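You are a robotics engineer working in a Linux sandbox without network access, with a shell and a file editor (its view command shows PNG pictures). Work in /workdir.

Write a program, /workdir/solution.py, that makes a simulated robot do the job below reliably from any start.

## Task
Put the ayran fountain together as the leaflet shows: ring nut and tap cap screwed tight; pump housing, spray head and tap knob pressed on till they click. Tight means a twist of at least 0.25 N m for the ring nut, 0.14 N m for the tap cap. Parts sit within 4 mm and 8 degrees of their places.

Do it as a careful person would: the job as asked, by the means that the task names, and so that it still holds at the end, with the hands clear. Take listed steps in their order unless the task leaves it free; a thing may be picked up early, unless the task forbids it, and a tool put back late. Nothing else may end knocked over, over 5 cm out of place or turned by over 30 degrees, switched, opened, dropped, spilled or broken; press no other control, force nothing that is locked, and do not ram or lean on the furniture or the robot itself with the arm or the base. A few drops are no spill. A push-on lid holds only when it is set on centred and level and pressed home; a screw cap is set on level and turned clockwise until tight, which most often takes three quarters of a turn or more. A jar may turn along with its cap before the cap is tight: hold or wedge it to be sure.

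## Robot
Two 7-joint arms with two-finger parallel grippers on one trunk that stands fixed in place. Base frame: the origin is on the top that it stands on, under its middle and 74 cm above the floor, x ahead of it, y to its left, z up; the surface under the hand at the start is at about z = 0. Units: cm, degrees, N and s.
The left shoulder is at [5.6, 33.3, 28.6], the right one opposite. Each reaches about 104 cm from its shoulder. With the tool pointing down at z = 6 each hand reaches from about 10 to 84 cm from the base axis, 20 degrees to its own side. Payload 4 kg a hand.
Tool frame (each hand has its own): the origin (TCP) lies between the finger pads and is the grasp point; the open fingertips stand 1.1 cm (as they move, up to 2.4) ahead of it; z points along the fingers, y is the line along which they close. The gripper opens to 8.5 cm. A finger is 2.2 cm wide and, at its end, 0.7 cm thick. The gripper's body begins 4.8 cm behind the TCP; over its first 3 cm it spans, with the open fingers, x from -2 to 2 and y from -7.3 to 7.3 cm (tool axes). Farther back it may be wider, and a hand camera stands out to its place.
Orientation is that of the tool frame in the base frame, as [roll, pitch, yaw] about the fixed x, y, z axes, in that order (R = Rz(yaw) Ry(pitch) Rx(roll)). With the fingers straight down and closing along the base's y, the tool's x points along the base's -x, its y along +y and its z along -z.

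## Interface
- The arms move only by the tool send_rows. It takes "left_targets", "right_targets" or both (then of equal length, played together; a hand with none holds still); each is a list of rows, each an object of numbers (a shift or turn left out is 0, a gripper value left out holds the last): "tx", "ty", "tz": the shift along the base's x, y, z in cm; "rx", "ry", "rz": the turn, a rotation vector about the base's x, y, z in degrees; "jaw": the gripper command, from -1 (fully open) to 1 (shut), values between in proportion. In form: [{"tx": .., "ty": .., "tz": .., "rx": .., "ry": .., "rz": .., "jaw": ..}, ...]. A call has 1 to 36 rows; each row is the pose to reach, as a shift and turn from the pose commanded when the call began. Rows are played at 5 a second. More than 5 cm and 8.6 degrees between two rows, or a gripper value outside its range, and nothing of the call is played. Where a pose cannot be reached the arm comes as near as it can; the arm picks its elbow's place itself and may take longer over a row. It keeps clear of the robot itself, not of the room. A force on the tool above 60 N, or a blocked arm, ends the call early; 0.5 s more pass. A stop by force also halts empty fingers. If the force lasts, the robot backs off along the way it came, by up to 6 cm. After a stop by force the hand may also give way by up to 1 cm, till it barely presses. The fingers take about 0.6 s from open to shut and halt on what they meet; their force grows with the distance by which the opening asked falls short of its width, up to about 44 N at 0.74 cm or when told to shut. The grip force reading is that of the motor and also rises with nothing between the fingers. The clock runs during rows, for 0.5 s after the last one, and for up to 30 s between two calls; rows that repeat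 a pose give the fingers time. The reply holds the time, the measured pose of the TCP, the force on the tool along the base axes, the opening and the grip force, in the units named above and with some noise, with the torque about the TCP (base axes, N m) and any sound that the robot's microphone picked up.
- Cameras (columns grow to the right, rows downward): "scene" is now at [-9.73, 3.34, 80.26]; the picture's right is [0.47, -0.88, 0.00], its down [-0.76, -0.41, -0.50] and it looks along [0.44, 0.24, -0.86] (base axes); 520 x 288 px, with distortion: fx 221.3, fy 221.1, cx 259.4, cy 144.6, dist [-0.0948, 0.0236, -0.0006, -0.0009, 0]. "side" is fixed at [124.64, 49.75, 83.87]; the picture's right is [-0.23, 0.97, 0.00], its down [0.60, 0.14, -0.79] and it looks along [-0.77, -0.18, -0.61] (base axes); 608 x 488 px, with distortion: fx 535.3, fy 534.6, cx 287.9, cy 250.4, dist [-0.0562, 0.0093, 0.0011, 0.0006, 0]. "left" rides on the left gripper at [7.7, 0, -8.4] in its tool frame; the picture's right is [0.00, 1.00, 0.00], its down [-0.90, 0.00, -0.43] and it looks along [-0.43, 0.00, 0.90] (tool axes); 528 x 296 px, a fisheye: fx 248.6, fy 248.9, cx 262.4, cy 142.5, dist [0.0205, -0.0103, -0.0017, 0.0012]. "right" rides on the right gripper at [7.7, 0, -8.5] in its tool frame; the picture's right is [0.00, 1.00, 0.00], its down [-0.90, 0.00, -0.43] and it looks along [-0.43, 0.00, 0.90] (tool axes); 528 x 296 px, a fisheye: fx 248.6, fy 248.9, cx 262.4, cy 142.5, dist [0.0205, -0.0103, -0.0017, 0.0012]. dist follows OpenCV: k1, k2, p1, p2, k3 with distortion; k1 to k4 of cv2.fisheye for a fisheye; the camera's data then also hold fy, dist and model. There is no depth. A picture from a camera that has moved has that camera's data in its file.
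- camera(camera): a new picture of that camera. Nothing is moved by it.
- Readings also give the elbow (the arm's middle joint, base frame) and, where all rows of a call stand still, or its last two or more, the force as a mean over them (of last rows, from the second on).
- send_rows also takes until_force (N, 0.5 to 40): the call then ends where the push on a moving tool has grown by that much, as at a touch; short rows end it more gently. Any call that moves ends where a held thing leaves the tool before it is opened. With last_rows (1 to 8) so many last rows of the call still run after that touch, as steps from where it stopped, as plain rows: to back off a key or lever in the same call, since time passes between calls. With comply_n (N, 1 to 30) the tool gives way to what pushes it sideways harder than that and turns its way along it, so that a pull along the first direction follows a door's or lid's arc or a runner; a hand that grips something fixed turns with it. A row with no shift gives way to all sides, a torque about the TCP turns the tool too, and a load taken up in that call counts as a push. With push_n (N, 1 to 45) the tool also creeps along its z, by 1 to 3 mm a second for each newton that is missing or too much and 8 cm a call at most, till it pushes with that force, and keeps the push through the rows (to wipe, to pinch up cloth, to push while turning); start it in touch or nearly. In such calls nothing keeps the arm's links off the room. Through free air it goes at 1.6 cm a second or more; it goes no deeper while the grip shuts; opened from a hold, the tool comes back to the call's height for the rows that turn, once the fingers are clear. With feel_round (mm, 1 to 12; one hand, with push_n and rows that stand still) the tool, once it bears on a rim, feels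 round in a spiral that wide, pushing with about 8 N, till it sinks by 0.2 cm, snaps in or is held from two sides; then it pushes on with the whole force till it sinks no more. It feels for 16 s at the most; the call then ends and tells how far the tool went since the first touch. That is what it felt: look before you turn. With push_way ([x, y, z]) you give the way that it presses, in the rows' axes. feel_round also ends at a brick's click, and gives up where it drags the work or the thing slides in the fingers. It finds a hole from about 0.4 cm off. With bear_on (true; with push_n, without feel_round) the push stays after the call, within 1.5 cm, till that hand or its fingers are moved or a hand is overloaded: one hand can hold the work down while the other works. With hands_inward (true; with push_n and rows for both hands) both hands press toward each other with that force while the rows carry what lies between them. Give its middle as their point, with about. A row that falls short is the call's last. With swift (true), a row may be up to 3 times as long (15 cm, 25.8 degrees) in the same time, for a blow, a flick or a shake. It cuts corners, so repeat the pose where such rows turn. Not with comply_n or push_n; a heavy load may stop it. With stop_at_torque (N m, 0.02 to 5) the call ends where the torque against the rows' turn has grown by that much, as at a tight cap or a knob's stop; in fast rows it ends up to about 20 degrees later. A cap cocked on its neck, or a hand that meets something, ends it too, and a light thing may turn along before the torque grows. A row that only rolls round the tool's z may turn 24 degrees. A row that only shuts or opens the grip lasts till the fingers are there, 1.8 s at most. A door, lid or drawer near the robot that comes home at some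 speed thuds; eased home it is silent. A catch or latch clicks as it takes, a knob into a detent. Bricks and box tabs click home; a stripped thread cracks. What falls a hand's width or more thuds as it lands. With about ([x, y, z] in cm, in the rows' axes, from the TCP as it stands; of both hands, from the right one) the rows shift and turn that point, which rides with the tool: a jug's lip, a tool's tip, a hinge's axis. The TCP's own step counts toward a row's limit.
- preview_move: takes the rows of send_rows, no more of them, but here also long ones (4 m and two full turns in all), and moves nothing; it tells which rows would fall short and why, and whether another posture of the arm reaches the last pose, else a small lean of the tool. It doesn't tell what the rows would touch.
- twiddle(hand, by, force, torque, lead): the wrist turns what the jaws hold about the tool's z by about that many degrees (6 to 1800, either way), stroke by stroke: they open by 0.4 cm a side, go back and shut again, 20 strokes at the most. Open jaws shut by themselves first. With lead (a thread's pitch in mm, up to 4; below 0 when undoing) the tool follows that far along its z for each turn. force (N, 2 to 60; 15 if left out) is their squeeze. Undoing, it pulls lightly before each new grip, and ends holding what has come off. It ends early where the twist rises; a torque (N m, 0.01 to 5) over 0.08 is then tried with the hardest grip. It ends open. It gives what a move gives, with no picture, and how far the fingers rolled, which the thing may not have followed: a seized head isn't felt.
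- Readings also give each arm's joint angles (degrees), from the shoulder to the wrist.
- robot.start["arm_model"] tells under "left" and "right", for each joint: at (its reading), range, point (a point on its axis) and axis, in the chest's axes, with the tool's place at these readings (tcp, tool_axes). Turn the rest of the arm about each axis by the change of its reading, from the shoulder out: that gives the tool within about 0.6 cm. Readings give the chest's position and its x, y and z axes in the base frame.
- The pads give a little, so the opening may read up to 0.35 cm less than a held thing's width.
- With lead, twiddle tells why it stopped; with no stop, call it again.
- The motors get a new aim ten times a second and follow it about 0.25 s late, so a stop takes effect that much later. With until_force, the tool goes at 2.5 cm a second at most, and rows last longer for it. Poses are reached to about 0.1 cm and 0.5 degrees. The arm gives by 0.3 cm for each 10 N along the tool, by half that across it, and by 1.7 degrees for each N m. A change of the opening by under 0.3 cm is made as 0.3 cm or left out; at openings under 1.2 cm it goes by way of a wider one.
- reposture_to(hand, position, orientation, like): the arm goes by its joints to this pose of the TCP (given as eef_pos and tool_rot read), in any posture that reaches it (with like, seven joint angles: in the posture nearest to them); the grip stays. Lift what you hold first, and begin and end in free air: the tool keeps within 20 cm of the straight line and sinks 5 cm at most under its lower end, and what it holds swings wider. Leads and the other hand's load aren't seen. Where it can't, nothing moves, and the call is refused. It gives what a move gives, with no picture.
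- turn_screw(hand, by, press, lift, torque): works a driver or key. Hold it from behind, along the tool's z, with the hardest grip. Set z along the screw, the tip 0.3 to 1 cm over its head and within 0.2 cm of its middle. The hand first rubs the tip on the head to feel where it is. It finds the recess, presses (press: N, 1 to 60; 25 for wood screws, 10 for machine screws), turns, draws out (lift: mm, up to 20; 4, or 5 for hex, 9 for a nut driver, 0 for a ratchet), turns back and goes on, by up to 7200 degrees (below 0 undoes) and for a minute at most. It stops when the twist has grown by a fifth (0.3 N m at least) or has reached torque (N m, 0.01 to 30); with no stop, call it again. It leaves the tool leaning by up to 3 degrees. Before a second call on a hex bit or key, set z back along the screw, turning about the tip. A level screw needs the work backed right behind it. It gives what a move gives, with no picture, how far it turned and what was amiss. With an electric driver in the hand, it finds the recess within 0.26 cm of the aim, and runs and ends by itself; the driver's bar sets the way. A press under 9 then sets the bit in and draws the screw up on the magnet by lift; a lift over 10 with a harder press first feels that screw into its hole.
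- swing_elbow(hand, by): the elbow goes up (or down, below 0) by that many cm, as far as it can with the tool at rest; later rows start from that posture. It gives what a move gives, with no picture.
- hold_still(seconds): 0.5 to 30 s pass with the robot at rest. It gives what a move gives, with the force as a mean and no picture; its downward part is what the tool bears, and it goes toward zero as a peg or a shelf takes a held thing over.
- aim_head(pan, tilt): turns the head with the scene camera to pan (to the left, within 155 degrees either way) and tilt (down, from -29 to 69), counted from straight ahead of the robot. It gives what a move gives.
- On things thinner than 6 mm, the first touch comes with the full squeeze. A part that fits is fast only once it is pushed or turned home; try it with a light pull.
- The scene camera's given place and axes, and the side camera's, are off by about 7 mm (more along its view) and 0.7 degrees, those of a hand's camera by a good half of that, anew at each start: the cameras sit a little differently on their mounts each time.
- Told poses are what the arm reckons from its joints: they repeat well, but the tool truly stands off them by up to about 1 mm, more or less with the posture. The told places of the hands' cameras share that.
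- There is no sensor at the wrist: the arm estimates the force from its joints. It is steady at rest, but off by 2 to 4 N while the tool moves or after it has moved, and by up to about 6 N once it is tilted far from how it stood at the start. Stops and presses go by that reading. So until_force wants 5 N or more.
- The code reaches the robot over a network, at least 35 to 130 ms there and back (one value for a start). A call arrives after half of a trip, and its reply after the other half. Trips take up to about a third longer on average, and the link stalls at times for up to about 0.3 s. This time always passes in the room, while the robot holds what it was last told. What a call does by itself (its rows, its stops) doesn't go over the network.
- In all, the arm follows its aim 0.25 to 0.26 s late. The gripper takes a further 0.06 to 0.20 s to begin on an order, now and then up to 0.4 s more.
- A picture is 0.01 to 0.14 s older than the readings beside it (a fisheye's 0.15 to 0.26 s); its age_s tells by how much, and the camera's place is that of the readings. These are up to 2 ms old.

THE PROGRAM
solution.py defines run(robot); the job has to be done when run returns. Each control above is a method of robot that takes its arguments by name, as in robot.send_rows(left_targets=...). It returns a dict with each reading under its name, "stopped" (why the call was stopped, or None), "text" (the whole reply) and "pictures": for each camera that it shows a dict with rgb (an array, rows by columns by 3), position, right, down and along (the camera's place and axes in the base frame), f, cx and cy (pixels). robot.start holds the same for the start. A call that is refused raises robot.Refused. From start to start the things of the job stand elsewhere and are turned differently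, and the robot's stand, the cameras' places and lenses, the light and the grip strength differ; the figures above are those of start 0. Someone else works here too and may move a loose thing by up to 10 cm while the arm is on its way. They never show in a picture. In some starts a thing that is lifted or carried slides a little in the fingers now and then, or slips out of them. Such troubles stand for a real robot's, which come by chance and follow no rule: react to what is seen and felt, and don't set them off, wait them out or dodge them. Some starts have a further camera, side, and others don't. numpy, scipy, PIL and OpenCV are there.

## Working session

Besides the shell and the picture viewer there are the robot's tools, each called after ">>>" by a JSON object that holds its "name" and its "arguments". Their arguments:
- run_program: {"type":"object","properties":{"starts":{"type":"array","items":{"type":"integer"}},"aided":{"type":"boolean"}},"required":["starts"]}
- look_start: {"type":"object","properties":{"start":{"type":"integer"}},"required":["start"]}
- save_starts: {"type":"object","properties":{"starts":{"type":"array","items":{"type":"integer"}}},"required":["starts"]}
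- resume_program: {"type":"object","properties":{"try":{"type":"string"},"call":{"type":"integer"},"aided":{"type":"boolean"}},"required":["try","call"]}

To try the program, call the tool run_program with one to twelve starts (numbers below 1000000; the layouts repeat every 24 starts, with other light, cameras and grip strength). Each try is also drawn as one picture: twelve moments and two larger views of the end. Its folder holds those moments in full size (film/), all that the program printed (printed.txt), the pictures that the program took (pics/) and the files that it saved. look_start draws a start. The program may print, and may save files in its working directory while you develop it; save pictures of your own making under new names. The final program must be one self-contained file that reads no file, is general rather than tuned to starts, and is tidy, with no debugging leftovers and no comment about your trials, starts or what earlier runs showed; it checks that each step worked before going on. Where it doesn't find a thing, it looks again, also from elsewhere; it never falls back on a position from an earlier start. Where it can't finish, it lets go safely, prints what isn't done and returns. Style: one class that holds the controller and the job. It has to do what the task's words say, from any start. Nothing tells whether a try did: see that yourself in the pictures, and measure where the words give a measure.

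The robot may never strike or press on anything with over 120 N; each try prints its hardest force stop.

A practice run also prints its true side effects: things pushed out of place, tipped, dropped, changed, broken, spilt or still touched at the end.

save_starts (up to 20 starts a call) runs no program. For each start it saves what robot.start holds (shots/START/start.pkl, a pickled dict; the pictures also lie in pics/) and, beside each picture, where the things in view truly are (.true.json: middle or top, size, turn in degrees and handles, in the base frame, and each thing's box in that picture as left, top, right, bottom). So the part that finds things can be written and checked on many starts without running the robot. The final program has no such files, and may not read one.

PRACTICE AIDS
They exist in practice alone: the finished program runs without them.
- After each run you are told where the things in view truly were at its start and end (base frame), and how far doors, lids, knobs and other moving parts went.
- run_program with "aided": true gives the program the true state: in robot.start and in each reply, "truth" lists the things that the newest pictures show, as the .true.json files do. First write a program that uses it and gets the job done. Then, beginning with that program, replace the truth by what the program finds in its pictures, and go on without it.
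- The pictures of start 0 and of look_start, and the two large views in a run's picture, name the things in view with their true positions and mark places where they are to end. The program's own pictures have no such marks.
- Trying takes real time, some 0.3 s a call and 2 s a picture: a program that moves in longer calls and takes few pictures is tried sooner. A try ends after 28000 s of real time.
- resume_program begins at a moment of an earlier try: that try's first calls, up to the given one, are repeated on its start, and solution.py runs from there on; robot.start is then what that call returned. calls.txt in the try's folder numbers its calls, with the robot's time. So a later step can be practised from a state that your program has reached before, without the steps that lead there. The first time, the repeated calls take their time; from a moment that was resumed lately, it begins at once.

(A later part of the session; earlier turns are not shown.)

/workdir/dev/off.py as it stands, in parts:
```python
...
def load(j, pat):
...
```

```bash
cd /workdir && cat dev/off.py dev/h.py dev/base.py; cat tmp/pm.py
```

```text
import sys, glob, pickle, time, importlib
import numpy as np, cv2
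np.set_printoptions(suppress=True, linewidth=160)
import os
def build(extra=()):
    parts = ['a_head', 'b_class', 'c_vision', 'd_find', 'e_motion', 'f_job']
    src = ''
    for p in parts:
        f = f'/workdir/src/{p}.py'
        if os.path.exists(f): src += open(f).read()
    return src
exec(compile(build(), 'built', 'exec'))
NAMES = {'fountain': 'ayran fountain', 'tray': 'drip tray', 'grid': 'drip grid', 'gasket': 'basin gasket', 'basin': 'copper basin', 'impeller': 'impeller', 'riser': 'riser tube', 'dish': 'froth dish', 'piston': 'tap piston', 'nut': 'ring nut', 'housing': 'pump housing', 'head': 'spray head', 'cap': 'tap cap', 'knob': 'tap knob', 'block': 'drying block'}
def true_pose(T, n):
    t = T.get(NAMES[n])
    if t is None: return None
    f = t['yaw'] - 90 if n != 'block' else t['yaw'] - 90
    c = np.array([*t['centre'][:2], t['foot_top_z'][0]]) - heading(f) * {'fountain': 4.5, 'basin': 2.7}.get(n, 0)
    return pose(c, f)
class Fake:
    start = {}
    class Refused(Exception): pass
def job():
    return FountainJob(Fake())
def mount_of(x):
    m = np.eye(4); m[:3, :3] = Rotation.from_rotvec(x[3:6], degrees=True).as_matrix(); m[:3, 3] = x[:3]; return m
def load(j, pat):
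    o = []
    for f in sorted(glob.glob(f'/workdir/runs/{pat}*.pkl')):
        p = pickle.load(open(f, 'rb'))
        if 'tcp' not in p: continue
        H = np.eye(4); H[:3, :3] = Rotation.from_euler('xyz', p['rpy'], degrees=True).as_matrix() @ TOOL; H[:3, 3] = p['tcp']
        if 'mount' in p: j.mount = p['mount']
        v = j.view_of(p, H, p['width']); v.d = p; v.rgb = p['rgb']; v.name = f.split('/')[-1][:-4]; v.run = f.split('/')[-2]; o.append(v)
    return o
def overlay(j, v, n, F, half=None, size=300, gain=1, dots=True, solids=None, centre=None, label=''):
    pts, px, nr = j.edges_in(v, n, F, solids)
    allp = j.project(v, into_base(F, outline(solids or SHAPES[n], into_frame(F, j.eye(v)), 0.3)[:, :3]))
    u = (allp.min(0) + allp.max(0)) / 2 if centre is None else j.project(v, into_base(F, centre))
    half = half or (allp.max(0) - allp.min(0)).max() / 2 + 8
    sc = size / 2 / half; x0, y0 = u - half
    im = cv2.warpAffine(v.rgb[..., ::-1].copy(), np.array([[sc, 0, -x0 * sc], [0, sc, -y0 * sc]]), (size, size), flags=cv2.INTER_CUBIC)
    if gain != 1: im = (255 * (im / 255.) ** (1 / gain)).astype(np.uint8)
    if dots:
        for q in (px - [x0, y0]) * sc: cv2.circle(im, (int(round(q[0] * 4)), int(round(q[1] * 4))), 4, (0, 255, 0), -1, cv2.LINE_AA, 2)
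    cv2.putText(im, label or v.name[1:].replace('_left', ''), (3, 11), 0, 0.38, (0, 255, 255), 1)
    return im
def save(ims, cols, f='/workdir/tmp/m.png'):
    ims = list(ims); H = max(i.shape[0] for i in ims); W = max(i.shape[1] for i in ims)
    ims = [cv2.copyMakeBorder(i, 0, H - i.shape[0], 0, W - i.shape[1], 0) for i in ims]
    while len(ims) % cols: ims.append(np.zeros_like(ims[0]))
    cv2.imwrite(f, np.vstack([np.hstack(ims[r:r + cols]) for r in range(0, len(ims), cols)]))
def pick(b, name, c, ztip, w, yaw, opening, lift=3):
    h = 'left'; c = np.array([c[0], c[1], 0]); g = c + Z * (ztip + tip(w))
    p = b.pos(h)
    if p[2] < 34: b.move(h, [p[0], p[1], 36], None)
    b.move(h, [g[0], g[1], 36], yaw, jaw=J(opening)); b.move(h, g + Z * 3, yaw, hold=1); shift(b, h, g - b.pos(h), 0.5, 1, until_force=8)
    b.show(h, 'at'); b.jaw(h, 1, 4); b.show(h, 'grip'); b.look(h, 'grip'); t = tr(b, name)
    rel = b.pos(h) - c - Z * t['foot_top_z'][0]
    shift(b, h, Z * lift, step=0.5); b.show(h, 'up');  b.look(h, 'up'); tr(b, name)
    return rel
def put(b, name, rel, p, depth, yaw, safe=40, F=6, up=1):
    h = 'left'; p = np.array(p) + rel; q = b.pos(h)
    b.move(h, [q[0], q[1], safe], None, step=2); b.move(h, [p[0], p[1], safe], yaw, step=2)
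    b.move(h, p + Z * (up + 2), yaw, hold=1, step=2); shift(b, h, p + Z * up - b.pos(h), hold=1); b.look(h, 'hover'); tr(b, name)
    shift(b, h, p - Z * depth - b.pos(h), step=0.1, until_force=F); b.show(h, f'set foot {(b.pos(h) - rel).round(2)}'); b.look(h, 'set'); tr(b, name)
def heard(r): print('      heard', r.get('heard'), '| allow', r.get("left joints allow a turn about the tool's z of"))
def like(h, p, yaw, pitch=0):
    s = 1 if h == 'left' else -1
    R = down(yaw, pitch); z = R.apply([0, 0, 1]); w = np.array(p) - 30.95 * z - [6, 33 * s, 28.6]
    az = np.degrees(np.arctan2(w[1], w[0])); r = np.hypot(w[0], w[1]); d = np.linalg.norm(w)
    q4 = np.degrees(np.arccos(np.clip((d * d - 42.1**2 - 31.4**2) / (2 * 42.1 * 31.4), -1, 1)))
    q2 = np.degrees(np.arctan2(r, w[2]) - np.arctan2(31.4 * np.sin(np.radians(q4)), 42.1 + 31.4 * np.cos(np.radians(q4))))
    q7 = s * ((az - yaw) % 360 - 180)
    return [float(v) for v in (-s * az, q2, 0, q4, 0, 180 - q2 - q4, q7)]
def repo(b, h, p, yaw, pitch=0):
    L = like(h, p, yaw, pitch); t = b.r['clock']
    try:
        r = b.note(b.robot.reposture_to(hand=h, position=[float(v) for v in p], orientation=[float(v) for v in down(yaw, pitch).as_euler('xyz', degrees=True)], like=L))
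        print('repo', p, yaw, pitch, 'dt', round(r['clock'] - t, 1), np.round(L), r[h + '_joint angles'], (b.pos(h) - p).round(2), b.ang(h).round(1), r[h + '_elbow'], r['stopped'])
    except b.robot.Refused as e: print('refused', p, yaw, pitch, e)
import numpy as np, cv2, json, pickle
np.set_printoptions(suppress=True)
from scipy.spatial.transform import Rotation as Rot

def down(yaw=0.0, pitch=0.0):
    """fingers down; yaw 0: camera on the robot's side looking ahead."""
    return Rot.from_euler('ZY', [yaw, pitch], degrees=True) * Rot.from_euler('xyz', [180, 0, 180], degrees=True)

class Base:
    def __init__(self, robot):
        self.robot = robot
        self.r = robot.start
        self.truth = {}
        self.n = 0
        self.note(robot.start)
    def note(self, r):
        if 'left_eef_pos' in r: self.r = r
        t = r.get('truth')
        if t:
            for x in (t['things'] if isinstance(t, dict) else t): self.truth[x['name']] = x
        for l in r['text'].split('\n'):
            if l != 'taken' and (':' not in l or l.split(':')[0] not in r or 'sound' in l or 'reach' in l): print('   >', l)
        return r
    def pos(self, h): return np.array(self.r[h + '_eef_pos'], float)
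    def rot(self, h): return Rot.from_euler('xyz', self.r[h + '_tool_rot'], degrees=True)
    def ang(self, h):
        a = (self.rot(h) * down().inv()).as_euler('ZYX', degrees=True)
        p = self.pos(h); q7 = self.r[h + '_joint angles'][6]
        az = np.degrees(np.arctan2(p[1] - (33 if h == 'left' else -33), p[0] - 6))
        guess = az - 180 + (-q7 if h == 'left' else q7)
        a[0] += 360 * np.round((guess - a[0]) / 360)
        return a
    def plan(self, h, p=None, yaw=None, pitch=None, roll=0):
        p0 = self.pos(h); a0 = self.ang(h)
        p1 = p0 if p is None else np.array(p, float)
        a1 = np.array([a0[0] if yaw is None else yaw, a0[1] if pitch is None else pitch, roll])
        return p0, a0, p1, a1
    def move(self, h, p=None, yaw=None, pitch=0, jaw=None, step=4.0, turn=8.0, hold=0, roll=0, **kw):
        p0, a0, p1, a1 = self.plan(h, p, yaw, pitch, roll)
        n = int(max(1, np.ceil(np.linalg.norm(p1 - p0) / step), np.ceil(np.linalg.norm(a1 - a0) / turn)))
        k = int(max(np.ceil(n / 32), np.ceil(np.linalg.norm(a1 - a0) / 170))); m = int(np.ceil(n / k))
        O = lambda s: Rot.from_euler('ZYX', a0 + (a1 - a0) * s, degrees=True)
        for j in range(k):
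            rows = []
            for i in list(range(1, m + 1)) + [m] * (hold if j == k - 1 else 0):
                w = (O((j + i / m) / k) * O(j / k).inv()).as_rotvec(degrees=True)
                row = dict(zip(('tx', 'ty', 'tz', 'rx', 'ry', 'rz'), map(float, np.r_[(p1 - p0) * i / m / k, w])))
                if jaw is not None: row['jaw'] = float(jaw)
                rows.append(row)
            r = self.note(self.robot.send_rows(**{h + '_targets': rows}, **kw))
            if r['stopped']:
                break
        return r
    def jaw(self, h, v, n=3):
        return self.note(self.robot.send_rows(**{h + '_targets': [{'jaw': float(v)}] * n}))
    def look(self, cam, tag=''):
        r = self.note(self.robot.camera(camera=cam))
        p = dict(r['pictures'][cam]); self.n += 1
        if cam in ('left', 'right'):
            p['tcp'] = self.pos(cam); p['rpy'] = self.r[cam + '_tool_rot']; p['width'] = self.r[cam + '_width']; p['q'] = self.r[cam + '_joint angles']
        p['truth'] = dict(self.truth)
        pickle.dump(p, open(f'p{self.n:03d}_{cam}_{tag}.pkl', 'wb'))
        return p
    def view(self, h, target, dist, yaw, pitch=0, tag='', minz=0, up=0):
        R = down(yaw, pitch)
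        along = Rot.from_euler('y', up, degrees=True).apply([-0.43, 0, 0.903])
        p = np.array(target) - R.apply(along) * dist - R.apply([7.7, 0, -8.4])
        if p[2] < minz: p = p - R.apply(along) * (minz - p[2]) / -R.apply(along)[2]
        self.move(h, p, yaw, pitch, hold=2)
        return self.look(h, tag)
    def show(self, h, tag=''):
        r = self.r
        print(tag, h, 't', r['clock'], r[h + '_eef_pos'], np.round(self.ang(h), 1), 'F', r[h + '_contact_force'], 'T', r[h + '_ft_torque'], 'w', r[h + '_width'], 'g', r[h + '_grip_force'], 'q7', r[h + '_joint angles'][6], (r['stopped'] or '')[:90])

def tip(w): return 1.1 + np.sqrt(5.75**2 - (3.7 - (8.53 - w) / 2)**2) - 4.4
def J(w): return 1 - 2 * w / 8.5
def U(a): return np.array([np.cos(np.radians(a)), np.sin(np.radians(a)), 0])
Z = np.array([0, 0, 1.0])
def both(b, pl, pr, dyaw=0, jaw=None, step=2.0, **kw):
    dl, dr = np.array(pl) - b.pos('left'), np.array(pr) - b.pos('right')
    n = int(max(1, np.ceil(max(np.linalg.norm(dl), np.linalg.norm(dr)) / step), np.ceil(abs(dyaw) / 4)))
    mk = lambda d: [dict(zip(('tx', 'ty', 'tz', 'rz'), map(float, np.r_[d, dyaw] * i / n)), **({} if jaw is None else {'jaw': jaw})) for i in range(1, n + 1)]
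    return b.note(b.robot.send_rows(left_targets=mk(dl), right_targets=mk(dr), **kw))
def fine(b, h, p, yaw, pitch=0, n=3):
    for i in range(n):
        e = np.array(p) - b.pos(h); a = b.ang(h) - [yaw, pitch, 0]
        print('      fine', e.round(2), a.round(1))
        if np.abs(e).max() < 0.025 and np.abs(a).max() < 0.15: return
        b.move(h, p, yaw, pitch, hold=1)
    print('      fine', (np.array(p) - b.pos(h)).round(2), (b.ang(h) - [yaw, pitch, 0]).round(1))
def shift(b, h, d, step=1.0, hold=0, jaw=None, **kw):
    d = np.array(d, float); n = int(min(36 - hold, max(1, np.ceil(np.linalg.norm(d) / step))))
    rows = [dict(zip(('tx', 'ty', 'tz'), map(float, d * i / n)), **({} if jaw is None else {'jaw': jaw})) for i in list(range(1, n + 1)) + [n] * hold]
    return b.note(b.robot.send_rows(**{h + '_targets': rows}, **kw))
def tr(b, n):
    t = b.truth[n]; print('   truth', n, t['centre'], t['yaw'], t['tilt'], t['foot_top_z']); return t
AX = np.array([23.085, 27.413, 0]); FA = 7.0
import cv2, numpy as np, sys, pickle, glob
# pm.py cols scale crop(x0,y0,x1,y1|-) glob...
cols, sc, crop = int(sys.argv[1]), float(sys.argv[2]), sys.argv[3]
ims=[]
for g in sys.argv[4:]:
  for f in sorted(glob.glob(f'/workdir/runs/{g}*.pkl')):
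    i=pickle.load(open(f,'rb'))['rgb'][...,::-1].copy()
    if crop!='-':
        x0,y0,x1,y1=map(int,crop.split(',')); i=i[y0:y1,x0:x1]
    i=cv2.resize(i,None,fx=sc,fy=sc,interpolation=cv2.INTER_CUBIC if sc>1 else cv2.INTER_AREA)
    cv2.putText(i,f.split('/')[-2].split('start')[1]+' '+f.split('/')[-1][1:-4].replace('_left',''),(4,12),0,0.4,(0,255,255),1); ims.append(i)
H=max(i.shape[0] for i in ims); W=max(i.shape[1] for i in ims)
ims=[cv2.copyMakeBorder(i,0,H-i.shape[0],0,W-i.shape[1],0) for i in ims]
while len(ims)%cols: ims.append(np.zeros_like(ims[0]))
cv2.imwrite('/workdir/tmp/m.png',np.vstack([np.hstack(ims[r:r+cols]) for r in range(0,len(ims),cols)]))
```

```bash
cd /workdir && cat dev/tune.py dev/x1.py dev/x3.py; tail -60 solution.py; ls runs; ls runs/018_start96 | head -80; cat runs/018_start96/calls.txt | head -8
```

```text
from off import *
X=pickle.load(open('/workdir/tmp/X.pkl','rb'))
def planar(j,n,V,F,reaches=(5,3,2,1.5)):
    rnd = n not in ('fountain','tray','grid','block','basin')
    mk=lambda x:F@pose([x[0],x[1],0],x[2]*(not rnd))
    x,s=j.fit(n,V,lambda x,v:(mk(x),j.mount),np.array([1,1,5.]),1.0); return mk(x),s
def ringfit(j,n,data,r,z,at=(0,0),reach=2,occl=None):
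    # data: list of (view,F,mount)
    x=np.array([r,z],float)
    for it in range(3):
        A=[];b=[];w=[]
        for v,F,m in data:
            j.mount=m
            t=np.arange(0,360,5.); P=np.array([*at,x[1]])+x[0]*heading(t)
            eye=into_frame(F,j.eye(v)); ok=gap(SHAPES[n],P[:,None]+((eye-P)/np.linalg.norm(eye-P,axis=1)[:,None])[:,None]*(np.linspace(0.6,4.5,30)**2)[:,None]).min(1)>-0.02
            pr=lambda P:j.project(v,into_base(F,P)); px=pr(P); a=pr(P+0.01*heading(t+90))-px; nr=a[:,::-1]*[1,-1]/np.linalg.norm(a,axis=1)[:,None]
            ok&=sample(v.free,px[None])[0]>0.9
            if ok.sum()<5: continue
            o,ww=j.nearest_edges(v,px[ok],nr[ok],reach)
            A.append(np.c_[((pr(P+0.01*heading(t))-px)*nr).sum(1),((pr(P+0.01*UP)-px)*nr).sum(1)][ok]/0.01); b.append(o); w.append(ww)
        A,b,w=np.vstack(A),np.concatenate(b),np.concatenate(w)
        q=least_squares(lambda d:np.r_[(A@d-b)*w,d*1.0],[0,0],loss='cauchy',f_scale=0.3); x+=q.x
    e=A@q.x-b
    print(f'  {n} ring r={r} z={z} -> r={x[0]:.3f} z={x[1]:.3f} n={len(b)} w={np.median(w):.2f} inl={np.mean((abs(e)<1)&(w>0.3)):.2f} mad={np.median(abs(e[w>0.3])):.2f}')
    return x
def collect(j,n,pats,runs=(96,97,102,106,111,119),show=False):
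    data=[]
    for s in runs:
        j.mount=mount_of(X[s]); V=sum((load(j,f'018_start{s}/p*{p}') for p in pats),[])
        if not V: continue
        F0=true_pose(V[-1].d['truth'],n)
        V=[v for v in V if np.linalg.norm(j.eye(v)-F0[:3,3])<(50 if n in('fountain','basin') else 36) and len(j.edges_in(v,n,F0)[0])>20 and np.linalg.norm(true_pose(v.d['truth'],n)-F0)<0.3]
        if not V: continue
        F,sup=planar(j,n,V,F0); print(n,s,len(V),(F[:3,3]-F0[:3,3]).round(2),(angles(F)-angles(F0))[0].round(1),round(sup,2))
        data+=[(v,F,j.mount) for v in V]
    return data
def mounts():
    try: return pickle.load(open('/workdir/tmp/M.pkl','rb'))
    except FileNotFoundError: pass
    M={}
    for s in X:
        j=job(); C=load(j,f'018_start{s}/p*cal'); j.things['fountain']=true_pose(C[0].d['truth'],'fountain'); j.calibrate(C); M[s]=j.mount
    pickle.dump(M,open('/workdir/tmp/M.pkl','wb')); return M
def run(robot):
    b = Base(robot); h = 'left'
    c = np.array([38.73, 46.0, 0]); yaw = -130
    shift(b, h, Z * 3)
    g = c + U(yaw + 90) * 2.545 + Z * (0.3 + 2.42)
    b.move(h, g + Z * 2, yaw, hold=1, jaw=J(2.0)); shift(b, h, g - b.pos(h), 0.5, 1)
    b.jaw(h, 1, 4); b.show(h, 'grip'); b.look(h, 'grip'); tr(b, 'basin gasket')
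    rel = b.pos(h) - c
    b.move(h, g + Z * 3, yaw, step=1); b.show(h, 'up');  b.look(h, 'up'); tr(b, 'basin gasket')
    b.move(h, g + Z * 22, yaw, step=2); b.show(h, 'up')
    p = AX + Z * 16.8 + rel
    b.move(h, p + Z * 4, yaw, hold=1); shift(b, h, p + Z - b.pos(h), hold=1); b.look(h, 'hover'); tr(b, 'basin gasket')
    shift(b, h, p - Z * 1.0 - b.pos(h), step=0.1, until_force=5); b.show(h, f'set {p.round(2)}'); b.look(h, 'set'); tr(b, 'basin gasket')
    b.jaw(h, J(1.5)); shift(b, h, Z * 4);  b.look(h, 'open'); tr(b, 'basin gasket')
    p = AX + Z * (14.3 + tip(5.0))
    b.move(h, p + Z * 5, yaw, jaw=J(5.0), hold=2); shift(b, h, p + Z * 1.2 - b.pos(h), step=0.5, until_force=6); shift(b, h, -Z * 2, step=0.1, until_force=6); b.show(h, f'feel {p.round(2)}')
    shift(b, h, Z * 10, 2, jaw=J(6)); b.look(h, 'done'); tr(b, 'basin gasket')
    # basin
    B = np.array([34.22, -1.39, 0]); a = -12.1
    gl, gr = B + U(a + 90) * 11.9 + Z * (3.6 + tip(4)), B + U(a - 90) * 11.9 + Z * (3.6 + tip(4))
    b.move('right', gr + Z * 12, a - 90, jaw=J(6)); b.move(h, gl + Z * 22, a - 90, jaw=J(6)); b.move(h, gl + Z * 12, a - 90)
    b.look(h, 'basin'); b.look('right', 'basin'); b.show(h); b.show('right')
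    both(b, gl + Z * 3, gr + Z * 3); both(b, gl, gr, step=0.5, until_force=7); b.show(h); b.show('right')
    b.note(robot.send_rows(left_targets=[{'jaw': 1}] * 4, right_targets=[{'jaw': 1}] * 4)); b.show(h, 'grip'); b.show('right')
    def carry(d, dyaw=0, step=1.5, **kw):
        n = int(min(36, max(1, np.ceil(np.linalg.norm(d) / step), abs(dyaw) / 3)))
        rows = [dict(zip(('tx', 'ty', 'tz', 'rz'), map(float, np.r_[d, dyaw] * i / n))) for i in range(1, n + 1)]
        b.note(robot.send_rows(left_targets=rows, right_targets=rows, about=list(map(float, (b.pos('left') - b.pos('right')) / 2)), **kw)); b.show(h, 'carry'); b.show('right')
    mid = lambda: (b.pos('left') + b.pos('right')) / 2
    rel = mid() - B
    carry(Z * 2, step=0.5); b.look(h, 'lift'); tr(b, 'copper basin')
    carry(Z * 18.5)
    carry(AX + rel + Z * 20.5 - mid(), FA - a); b.look(h, 'over'); b.look('side'); tr(b, 'copper basin')
    carry(AX + rel + Z * 17.8 - mid(), step=0.7, until_force=8); b.look(h, 'over'); tr(b, 'copper basin')
    carry(AX + rel + Z * 13.8 - mid(), step=0.12, until_force=8); b.look(h, 'set'); tr(b, 'copper basin'); print(mid() - rel)
    b.note(robot.send_rows(left_targets=[{'jaw': J(6)}] * 4, right_targets=[{'jaw': J(6)}] * 4))
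    carry(Z * 8); b.look(h, 'done'); tr(b, 'copper basin'); tr(b, 'basin gasket')
    b.move('right', [40, -10, 32], -120)
def run(robot):
    b = Base(robot); h = 'left'
    for k in ('left', 'right'):
        p = b.pos(k); b.move(k, [p[0], p[1], 42], None, step=5)
    b.move('right', [50, -40, 44], -60, step=4.9)
    b.look('scene')
    for yaw, ys in ((-90, (75, 50, 25, 0, -18)), (-270, (-15, 10, 35, 58))):
        for y in ys:
            b.move(h, [35, y, 40], yaw, step=4.9, turn=8.5, hold=2); b.look(h, 'survey')
    T = b.truth
    def at(n):
        t = T[n]; return np.array([t['centre'][0], t['centre'][1], 0]), t['yaw'] - 90
    c, f = at('ayran fountain'); A = c - 4.5 * U(f)
    for yaw, z, off, side, pitch in ((-270, 27, 0, 0, 0), (-180, 25, -5, 4, 0), (-90, 27, 0, 0, 0), (-90, 36, 6, -8, 0), (-180, 34, 4, -8, 15), (-270, 25, 4, 7, 0), (-225, 26, 0, 0, -20), (-135, 40, -8, 0, 0)):
        b.move(h, A + Z * z + U(yaw) * off + U(yaw + 90) * side, yaw, pitch, step=4.9, turn=8.5, hold=2); b.look(h, 'cal')
    c, f = at('copper basin'); B = c - 2.7 * U(f)
    for yaw, z, off in ((f - 90, 30, -4), (f - 180, 26, 2), (f - 180, 20, 8)):
        b.move(h, B + Z * z + U(yaw) * off, yaw, step=4.9, turn=8.5, hold=2); b.look(h, 'basin')
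    b.move(h, b.pos(h) * [1, 1, 0] + Z * 30, None, step=4.9)
    b.move(h, [42, 45, 30], -180, step=4.9)
    for n, top in (('drip tray', 2.2), ('drip grid', 2), ('tap cap', 1.6), ('tap knob', 2.4), ('pump housing', 5.3), ('spray head', 2.7), ('froth dish', 3.4), ('impeller', 1.7), ('ring nut', 1.5), ('basin gasket', 0.8), ('tap piston', 8.7), ('riser tube', 11)):
        c, f = at(n)
        if np.hypot(c[0] - 6, c[1] - 33) < 24: continue
        yaw = -180 if n not in ('tap piston', 'riser tube') else -100
        if n in ('drip tray', 'drip grid'): yaw = f - 180
        b.move(h, c + Z * max(top + 14, 19), yaw, step=4.9, hold=2, jaw=-1); b.look(h, n.split()[-1] + '-high')
        c, f = at(n)
        b.move(h, c + Z * (top + 4.5), yaw, step=3, hold=2, until_force=10); b.look(h, n.split()[-1] + '-low')
        b.move(h, c + Z * max(top + 14, 19), yaw, step=4.9)
Z = np.array([0, 0, 1.0])
def both(b, pl, pr, dyaw=0, jaw=None, step=2.0, **kw):
    dl, dr = np.array(pl) - b.pos('left'), np.array(pr) - b.pos('right')
    n = int(max(1, np.ceil(max(np.linalg.norm(dl), np.linalg.norm(dr)) / step), np.ceil(abs(dyaw) / 4)))
    mk = lambda d: [dict(zip(('tx', 'ty', 'tz', 'rz'), map(float, np.r_[d, dyaw] * i / n)), **({} if jaw is None else {'jaw': jaw})) for i in range(1, n + 1)]
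    return b.note(b.robot.send_rows(left_targets=mk(dl), right_targets=mk(dr), **kw))
def fine(b, h, p, yaw, pitch=0, n=3):
    for i in range(n):
        e = np.array(p) - b.pos(h); a = b.ang(h) - [yaw, pitch, 0]
        print('      fine', e.round(2), a.round(1))
        if np.abs(e).max() < 0.025 and np.abs(a).max() < 0.15: return
        b.move(h, p, yaw, pitch, hold=1)
    print('      fine', (np.array(p) - b.pos(h)).round(2), (b.ang(h) - [yaw, pitch, 0]).round(1))
def shift(b, h, d, step=1.0, hold=0, jaw=None, **kw):
    d = np.array(d, float); n = int(min(36 - hold, max(1, np.ceil(np.linalg.norm(d) / step))))
    rows = [dict(zip(('tx', 'ty', 'tz'), map(float, d * i / n)), **({} if jaw is None else {'jaw': jaw})) for i in list(range(1, n + 1)) + [n] * hold]
    return b.note(b.robot.send_rows(**{h + '_targets': rows}, **kw))
def tr(b, n):
    t = b.truth[n]; print('   truth', n, t['centre'], t['yaw'], t['tilt'], t['foot_top_z']); return t
AX = np.array([23.085, 27.413, 0]); FA = 7.0
def pick(b, name, c, ztip, w, yaw, opening, lift=3):
    h = 'left'; c = np.array([c[0], c[1], 0]); g = c + Z * (ztip + tip(w))
    p = b.pos(h)
    if p[2] < 34: b.move(h, [p[0], p[1], 36], None)
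    b.move(h, [g[0], g[1], 36], yaw, jaw=J(opening)); b.move(h, g + Z * 3, yaw, hold=1); shift(b, h, g - b.pos(h), 0.5, 1, until_force=8)
    b.show(h, 'at'); b.jaw(h, 1, 4); b.show(h, 'grip'); b.look(h, 'grip'); t = tr(b, name)
    rel = b.pos(h) - c - Z * t['foot_top_z'][0]
    shift(b, h, Z * lift, step=0.5); b.show(h, 'up');  b.look(h, 'up'); tr(b, name)
    return rel
def put(b, name, rel, p, depth, yaw, safe=40, F=6, up=1):
    h = 'left'; p = np.array(p) + rel; q = b.pos(h)
    b.move(h, [q[0], q[1], safe], None, step=2); b.move(h, [p[0], p[1], safe], yaw, step=2)
    b.move(h, p + Z * (up + 2), yaw, hold=1, step=2); shift(b, h, p + Z * up - b.pos(h), hold=1); b.look(h, 'hover'); tr(b, name)
    shift(b, h, p - Z * depth - b.pos(h), step=0.1, until_force=F); b.show(h, f'set foot {(b.pos(h) - rel).round(2)}'); b.look(h, 'set'); tr(b, name)
def heard(r): print('      heard', r.get('heard'), '| allow', r.get("left joints allow a turn about the tool's z of"))
def like(h, p, yaw, pitch=0):
    s = 1 if h == 'left' else -1
    R = down(yaw, pitch); z = R.apply([0, 0, 1]); w = np.array(p) - 30.95 * z - [6, 33 * s, 28.6]
    az = np.degrees(np.arctan2(w[1], w[0])); r = np.hypot(w[0], w[1]); d = np.linalg.norm(w)
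    q4 = np.degrees(np.arccos(np.clip((d * d - 42.1**2 - 31.4**2) / (2 * 42.1 * 31.4), -1, 1)))
    q2 = np.degrees(np.arctan2(r, w[2]) - np.arctan2(31.4 * np.sin(np.radians(q4)), 42.1 + 31.4 * np.cos(np.radians(q4))))
    q7 = s * ((az - yaw) % 360 - 180)
    return [float(v) for v in (-s * az, q2, 0, q4, 0, 180 - q2 - q4, q7)]
def repo(b, h, p, yaw, pitch=0):
    L = like(h, p, yaw, pitch); t = b.r['clock']
    try:
        r = b.note(b.robot.reposture_to(hand=h, position=[float(v) for v in p], orientation=[float(v) for v in down(yaw, pitch).as_euler('xyz', degrees=True)], like=L))
        print('repo', p, yaw, pitch, 'dt', round(r['clock'] - t, 1), np.round(L), r[h + '_joint angles'], (b.pos(h) - p).round(2), b.ang(h).round(1), r[h + '_elbow'], r['stopped'])
    except b.robot.Refused as e: print('refused', p, yaw, pitch, e)
def run(robot):
    b = Base(robot); h = 'left'
    p0 = b.pos(h); yaw = -83
    for d in ((0.1, 0), (0, 0.15), (-0.2, 0.1), (0.25, 0.25), (0, -0.5)):
        b.move(h, p0 + Z, yaw, hold=1); shift(b, h, p0 + [d[0], d[1], 0] - b.pos(h), hold=1)
        r = shift(b, h, -Z * 2, step=0.15, until_force=6); print(d, 'touch', (b.pos(h) - p0).round(2), b.r['left_contact_force']); tr(b, 'riser tube')
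        if b.pos(h)[2] - p0[2] < -1.6: continue
        t = b.r['clock']
        r = b.note(robot.send_rows(left_targets=[{}] * 2, push_n=9, feel_round=6))
        print('   feel', round(r['clock'] - t, 1), (b.pos(h) - p0).round(2), b.ang(h).round(1), b.r['left_contact_force'], r['stopped'], r['text'].split('head pan')[1][20:]); b.look(h); tr(b, 'riser tube')
        shift(b, h, Z * (p0[2] - b.pos(h)[2]), step=0.5)
003_start0
004_start7
005_start7
006_start7
007_start7
008_start7
009_start7
010_start7
011_start7
012_start7
013_start7
014_start7
015_start7
016_start7
017_start7
018_start102
018_start106
018_start111
018_start119
018_start96
018_start97
019_start7
020_start7
calls.txt
film
film.png
p001_scene_.pkl
p002_left_survey.pkl
p003_left_survey.pkl
p004_left_survey.pkl
p005_left_survey.pkl
p006_left_survey.pkl
p007_left_survey.pkl
p008_left_survey.pkl
p009_left_survey.pkl
p010_left_survey.pkl
p011_left_cal.pkl
p012_left_cal.pkl
p013_left_cal.pkl
p014_left_cal.pkl
p015_left_cal.pkl
p016_left_cal.pkl
p017_left_cal.pkl
p018_left_cal.pkl
p019_left_basin.pkl
p020_left_basin.pkl
p021_left_basin.pkl
p022_left_tray-high.pkl
p023_left_tray-low.pkl
p024_left_grid-high.pkl
p025_left_grid-low.pkl
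p026_left_cap-high.pkl
p027_left_cap-low.pkl
p028_left_knob-high.pkl
p029_left_knob-low.pkl
p030_left_housing-high.pkl
p031_left_housing-low.pkl
p032_left_head-high.pkl
p033_left_head-low.pkl
p034_left_dish-high.pkl
p035_left_dish-low.pkl
p036_left_impeller-high.pkl
p037_left_impeller-low.pkl
p038_left_nut-high.pkl
p039_left_nut-low.pkl
p040_left_gasket-high.pkl
p041_left_gasket-low.pkl
p042_left_piston-high.pkl
p043_left_piston-low.pkl
pics
printed.txt
solution.py
1 0.8 s send_rows
2 1.9 s send_rows
3 5.0 s send_rows
4 5.0 s camera
5 8.2 s send_rows
6 8.2 s camera
7 10.4 s send_rows
8 10.4 s camera
```

View /workdir/start0/pics/000_side.png

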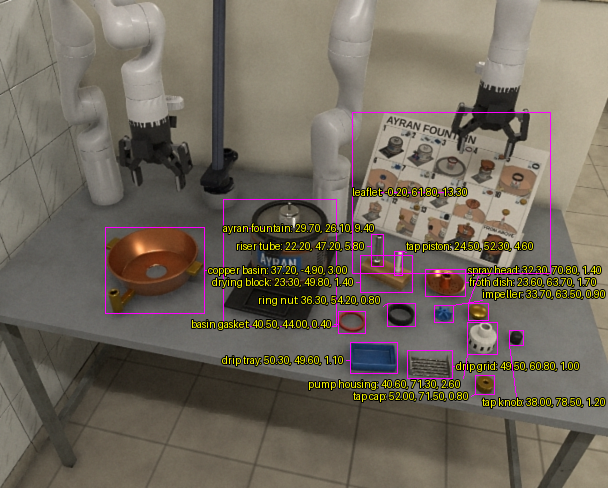

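```bash
cd /workdir && for d in runs/0{05,06,07,08,09,10,11,12,13,14,15,16,17,19,20}_start7; do echo $d: $(ls $d | grep pkl | sed 's/.pkl//; s/_left//' | tr '\n' ' '); done; cat shots/0/pics/000_side.true.json | head -c 1500; ls shots/0 shots/0/pics
```

```text
runs/005_start7: p001_drip tray p002_above p003_grip p004_hover p005_set p006_right_ p007_done p008_drip grid p009_above p010_grip p011_hover p012_set p013_right_ p014_done p015_gasket p016_grip p017_grip p018_up p019_hover p020_set p021_done
runs/006_start7: p001_above p002_hover p003_done p004_above p005_hover p006_done p007_up5.8 p008_up5.4 p009_up5.1 p010_up4.8
runs/007_start7: p001_up5.1 p002_up4.7 p003_up4.2 p004_hover p005_set p006_done
runs/008_start7: p001_grip p002_up p003_hover p004_set p005_open p006_done p007_basin p008_right_basin p009_lift p010_over p011_side_ p012_over p013_set p014_done
runs/009_start7: p001_side p002_push p003_push p004_push p005_push p006_done p007_side
runs/010_start7: p001_over p002_over p003_set p004_done p005_basin p006_basin p007_side_ p008_grip p009_up p010_hover p011_set
runs/011_start7: p001_tw p002_tw p003_tw p004_tw p005_tw p006_tw
runs/012_start7: p001_tw p002_tw p003_tw p004_tw
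runs/013_start7: p001_nut p002_grip p003_up p004_hover p005_set p006_done p007_grip p008_up p009_hover p010_set p011_push p012_push p013_push p014_push p015_done
runs/014_start7: p001_grip p002_up p003_hover p004_set p005_push p006_push p007_done p008_grip p009_up p010_hover p011_set p012_done p013_grip p014_up p015_hover p016_set p017_done p018_push p019_push p020_done p021_side_
runs/015_start7: p001_tap p002_tap p003_tap p004_tap p005_tap p006_tap
runs/016_start7: p001_grip p002_up p003_hover p004_set p005_done p006_stem p007_stem p008_stem p009_grip p010_up p011_hover p012_set p013_tw p014_tw p015_tw p016_tw p017_tw p018_tw p019_tw p020_tw p021_done p022_grip p023_up p024_hover p025_set p026_done p027_push p028_push p029_push p030_push p031_done p032_side_
runs/017_start7: p001_push p002_push p003_done p004_push p005_stem p006_stem p007_stem p008_grip p009_up p010_hover p011_set p012_tw p013_tw p014_tw p015_done p016_grip p017_up p018_hover p019_set p020_done p021_push p022_push p023_push p024_done p025_side_
runs/019_start7: p001_tw p002_tw p003_tw p004_tw p005_a p006_a p007_a p008_a p009_a p010_a p011_a p012_a
runs/020_start7: p001_ p002_
{"time_s": 0.0, "things": [{"name": "ayran fountain", "centre": [29.7, 26.1, 9.4], "size": [19.0, 28.0, 18.7], "yaw": 85.0, "tilt": 0, "foot_top_z": [0.0, 18.7], "box": [223, 199, 336, 326]}, {"name": "drip tray", "centre": [50.3, 49.6, 1.1], "size": [9.0, 5.6, 2.2], "yaw": 100.0, "tilt": 0, "foot_top_z": [0.0, 2.2], "box": [350, 342, 397, 373]}, {"name": "drip grid", "centre": [49.5, 60.8, 1.0], "size": [8.1, 4.6, 2.0], "yaw": 97.0, "tilt": 0, "foot_top_z": [0.0, 2.0], "box": [407, 350, 452, 378]}, {"name": "basin gasket", "centre": [40.5, 44.0, 0.4], "size": [5.8, 5.8, 0.8], "yaw": 79.0, "tilt": 0, "foot_top_z": [0.0, 0.8], "box":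 [338, 311, 365, 333]}, {"name": "copper basin", "centre": [37.2, -4.9, 3.0], "size": [25.6, 26.6, 6.0], "yaw": 80.0, "tilt": 0, "foot_top_z": [0.0, 6.0], "box": [105, 227, 204, 313]}, {"name": "impeller", "centre": [33.7, 63.5, 0.9], "size": [3.8, 3.8, 1.7], "yaw": 87.0, "tilt": 0, "foot_top_z": [0.0, 1.7], "box": [434, 305, 453, 322]}, {"name": "riser tube", "centre": [22.2, 47.2, 5.8], "size": [2.6, 2.6, 10.5], "yaw": 67.0, "tilt": 0, "foot_top_z": [0.5, 11.0], "box": [371, 234, 383, 266]}, {"name": "froth dish", "centre": [23.6, 63.7, 1.7], "size": [9.2, 9.2, 3.4], "yaw": 87.0, "tilt": 0, "foot_top_z": [0.0, 3.4], "box": [425, 269, 465, 296]}, {"name": "tap piston", "centre": [24.5, 52.3, 4.6], "size": [1.4, 1.4, 8.2], "yaw": 67.0, "tilt": 0, "foot_top_z": [0.5, 8.7], "box": [394, 251, 402, 275]}, {"name": "ring nut", "centre": [36.3, 54.2, 0.8shots/0:
pics
start.pkl

shots/0/pics:
000_left.json
000_left.png
000_left.true.json
000_right.json
000_right.png
000_right.true.json
000_scene.json
000_scene.png
000_scene.true.json
000_side.json
000_side.png
000_side.true.json
```

```bash
cd /workdir && python tmp/pm.py 5 1.6 '142,40,382,296' '005_start7/p004' '005_start7/p011' '008_start7/p003' '010_start7/p010' '013_start7/p004' '013_start7/p009' '014_start7/p003' '014_start7/p010' '014_start7/p015' '016_start7/p003' '017_start7/p010' '017_start7/p018' '008_start7/p010' '008_start7/p012' '010_start7/p002'
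```

```text
(no output)
```

View /workdir/tmp/m.png

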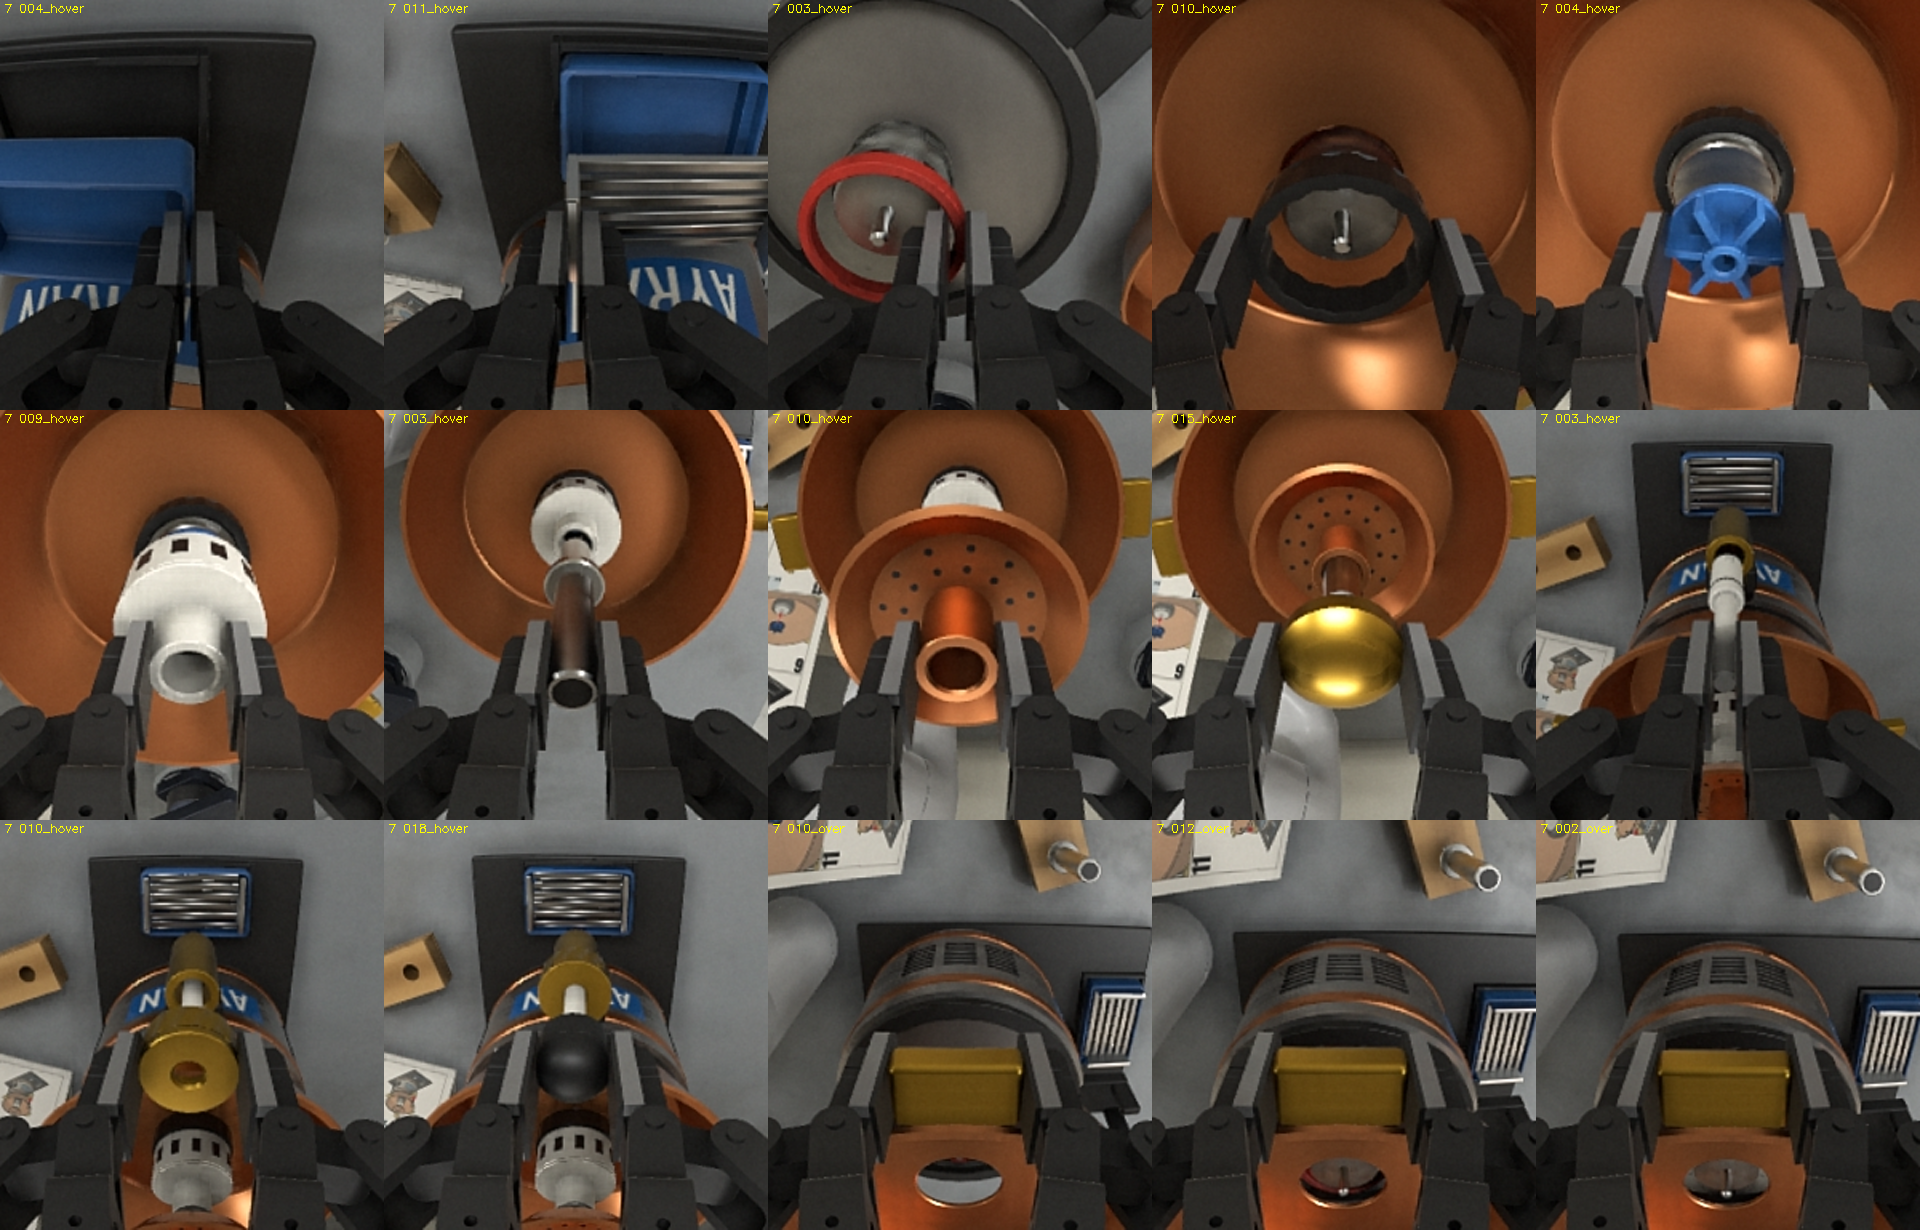

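```bash
cd /workdir && cat > tmp/a.py <<'EOF'
import json, glob, pickle, numpy as np
for s in range(24):
    T={}
    for f in glob.glob(f'/workdir/shots/{s}/pics/*.true.json'):
        for t in json.load(open(f))['things']: T[t['name']]=t
    st=pickle.load(open(f'/workdir/shots/{s}/start.pkl','rb'))
    L=T.get('leaflet')
    near=sorted((t['centre'][0],n,t['centre'][:2]) for n,t in T.items() if n not in('leaflet','ayran fountain','copper basin','drying block'))[:3]
    print(s, L and (L['centre'],L['size'],L['yaw'],L['tilt']), [(n.split()[-1],c) for _,n,c in near], 'L',st['left_eef_pos'],np.round(st['left_tool_rot']),'R',st['right_eef_pos'], list(st['pictures']))
print(set(T))
EOF
python tmp/a.py; python tmp/pm.py 3 1.2 - '018_start102/p00[1-9]' '018_start102/p010' '018_start96/p00[23]'
```

```text
0 ([-0.2, 61.8, 13.3], [42.0, 19.3, 26.5], 72.0, 0) [('tube', [22.2, 47.2]), ('dish', [23.6, 63.7]), ('piston', [24.5, 52.3])] L [16.79, 66.33, 32.6] [ 180.    0. -180.] R [37.59, 1.94, 27.77] ['scene', 'right', 'left', 'side']
1 ([2.4, 62.1, 13.3], [42.0, 19.3, 26.5], 89.0, 0) [('dish', [23.8, 60.9]), ('piston', [30.5, 51.1]), ('tube', [31.4, 45.5])] L [17.17, 66.2, 38.45] [-180.    0. -180.] R [37.45, 4.13, 31.7] ['scene', 'right', 'left', 'side']
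2 None [('tube', [24.6, 43.5]), ('piston', [27.1, 48.6]), ('head', [27.4, 76.5])] L [39.71, 45.51, 38.13] [-180.    0. -180.] R [37.36, 5.06, 27.78] ['scene', 'right', 'left', 'side']
3 ([3.8, 61.2, 13.3], [42.0, 19.3, 26.5], 91.0, 0) [('dish', [25.4, 62.9]), ('head', [25.4, 76.2]), ('piston', [28.2, 50.1])] L [17.2, 66.13, 35.74] [-180.   -0.  180.] R [37.65, 1.05, 33.59] ['scene', 'right', 'left', 'side']
4 ([3.2, 63.2, 13.3], [42.0, 19.3, 26.5], 81.0, 0) [('tube', [25.0, 41.8]), ('piston', [26.2, 47.2]), ('head', [27.6, 76.2])] L [17.0, 66.22, 39.18] [-180.   -0.  180.] R [37.59, 2.08, 34.55] ['scene', 'right', 'left', 'side']
5 ([4.5, 64.0, 13.3], [42.0, 19.3, 26.5], 109.0, 0) [('dish', [28.0, 60.1]), ('tube', [29.6, 44.1]), ('piston', [30.6, 49.6])] L [16.96, 66.25, 37.89] [-180.    0. -180.] R [37.62, 0.86, 33.57] ['scene', 'right', 'left', 'side']
6 None [('head', [6.1, 41.9]), ('tube', [6.3, 13.6]), ('piston', [7.3, 19.2])] L [37.15, 48.0, 37.7] [180.   0. 180.] R [37.56, 2.81, 27.77] ['scene', 'right', 'left', 'side']
7 ([8.8, 62.4, 13.3], [42.0, 19.3, 26.5], 84.0, 0) [('piston', [26.9, 49.3]), ('dish', [27.2, 61.7]), ('tube', [29.2, 44.2])] L [16.9, 66.23, 31.56] [-180.   -0.  180.] R [36.93, 6.77, 40.35] ['scene', 'right', 'left', 'side']
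8 None [('tube', [22.8, 43.2]), ('head', [24.2, 69.9]), ('piston', [24.2, 48.6])] L [42.37, 52.0, 37.24] [-180.    0.  180.] R [37.58, 1.18, 32.27] ['scene', 'right', 'left', 'side']
9 ([10.6, 64.1, 13.3], [42.0, 19.3, 26.5], 91.0, 0) [('piston', [26.4, 48.7]), ('dish', [27.2, 61.3]), ('head', [27.3, 73.5])] L [16.91, 66.27, 31.76] [180.  -0. 180.] R [36.98, 6.96, 37.71] ['scene', 'right', 'left', 'side']
10 None [('dish', [28.6, 61.6]), ('tube', [29.0, 44.0]), ('piston', [29.4, 49.6])] L [40.5, 47.9, 39.97] [-180.    0.  180.] R [37.58, 1.9, 27.82] ['scene', 'right', 'left', 'side']
11 None [('piston', [24.0, 52.8]), ('tube', [24.5, 47.2]), ('head', [26.5, 73.1])] L [38.97, 49.12, 37.32] [ 180.    0. -180.] R [37.51, 1.36, 38.06] ['scene', 'right', 'left', 'side']
12 None [('dish', [25.9, 63.7]), ('tube', [26.5, 45.7]), ('head', [26.8, 73.1])] L [38.08, 49.76, 40.5] [-180.    0.  180.] R [37.63, 1.16, 31.6] ['scene', 'right', 'left', 'side']
13 ([7.4, 67.3, 13.3], [42.0, 19.3, 26.5], 94.0, 0) [('head', [24.9, 74.9]), ('piston', [25.3, 51.1]), ('tube', [28.2, 46.3])] L [17.09, 66.2, 37.42] [ 180.    0. -180.] R [37.45, 2.75, 32.9] ['scene', 'right', 'left', 'side']
14 ([5.5, 64.8, 13.3], [42.0, 19.3, 26.5], 88.0, 0) [('piston', [26.4, 50.1]), ('tube', [26.5, 44.5]), ('head', [26.7, 72.2])] L [36.27, 51.13, 38.46] [ 180.    0. -180.] R [37.35, 4.6, 35.7] ['scene', 'right', 'left', 'side']
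15 ([0.8, 63.6, 13.3], [42.0, 19.3, 26.5], 96.0, 0) [('piston', [22.8, 49.5]), ('tube', [25.7, 44.8]), ('dish', [26.7, 61.7])] L [16.96, 66.24, 32.35] [ 180.   -0. -180.] R [37.32, 4.65, 35.35] ['scene', 'right', 'left', 'side']
16 ([9.9, 68.6, 13.3], [42.0, 19.3, 26.5], 88.0, 0) [('piston', [27.3, 52.5]), ('dish', [28.5, 63.3]), ('tube', [28.6, 47.1])] L [37.7, 51.52, 37.4] [ 180.   -0. -180.] R [37.6, 0.61, 35.57] ['scene', 'right', 'left', 'side']
17 None [('piston', [23.9, 49.8]), ('tube', [26.3, 44.8]), ('dish', [28.5, 61.8])] L [43.28, 55.12, 31.4] [180.   0. 180.] R [37.15, 5.77, 27.73] ['scene', 'right', 'left', 'side']
18 None [('dish', [29.3, 60.7]), ('piston', [30.6, 49.5]), ('tube', [31.2, 44.0])] L [38.19, 49.73, 37.06] [-180.    0. -180.] R [37.04, 6.71, 38.6] ['scene', 'right', 'left', 'side']
19 ([7.1, 68.0, 13.3], [42.0, 19.3, 26.5], 85.0, 0) [('head', [23.5, 73.9]), ('dish', [26.4, 64.1]), ('tube', [27.9, 43.6])] L [34.65, 49.27, 37.48] [-180.    0.  180.] R [37.55, 2.35, 27.75] ['scene', 'right', 'left', 'side']
20 ([1.0, 64.9, 13.3], [42.0, 19.3, 26.5], 72.0, 0) [('piston', [22.0, 48.4]), ('head', [23.5, 72.1]), ('tube', [23.8, 43.1])] L [17.05, 66.21, 38.4] [-180.    0.  180.] R [37.63, 0.12, 35.82] ['scene', 'right', 'left', 'side']
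21 None [('head', [24.3, 74.8]), ('tube', [27.3, 47.2]), ('piston', [28.7, 52.7])] L [41.24, 47.23, 36.53] [-180.    0.  180.] R [37.61, 0.61, 32.47] ['scene', 'right', 'left', 'side']
22 ([8.1, 62.4, 13.3], [42.0, 19.3, 26.5], 90.0, 0) [('head', [24.6, 74.0]), ('dish', [24.8, 62.8]), ('piston', [27.4, 52.0])] L [16.97, 66.27, 37.18] [180.   0. 180.] R [37.44, 3.94, 36.02] ['scene', 'right', 'left', 'side']
23 None [('dish', [27.8, 60.6]), ('head', [27.9, 77.4]), ('piston', [31.1, 47.4])] L [41.19, 44.3, 38.91] [180.   0. 180.] R [37.5, 2.52, 34.07] ['scene', 'right', 'left', 'side']
{'spray head', 'ring nut', 'impeller', 'drip tray', 'froth dish', 'tap cap', 'ayran fountain', 'basin gasket', 'riser tube', 'drying block', 'tap knob', 'pump housing', 'copper basin', 'tap piston', 'drip grid'}
```

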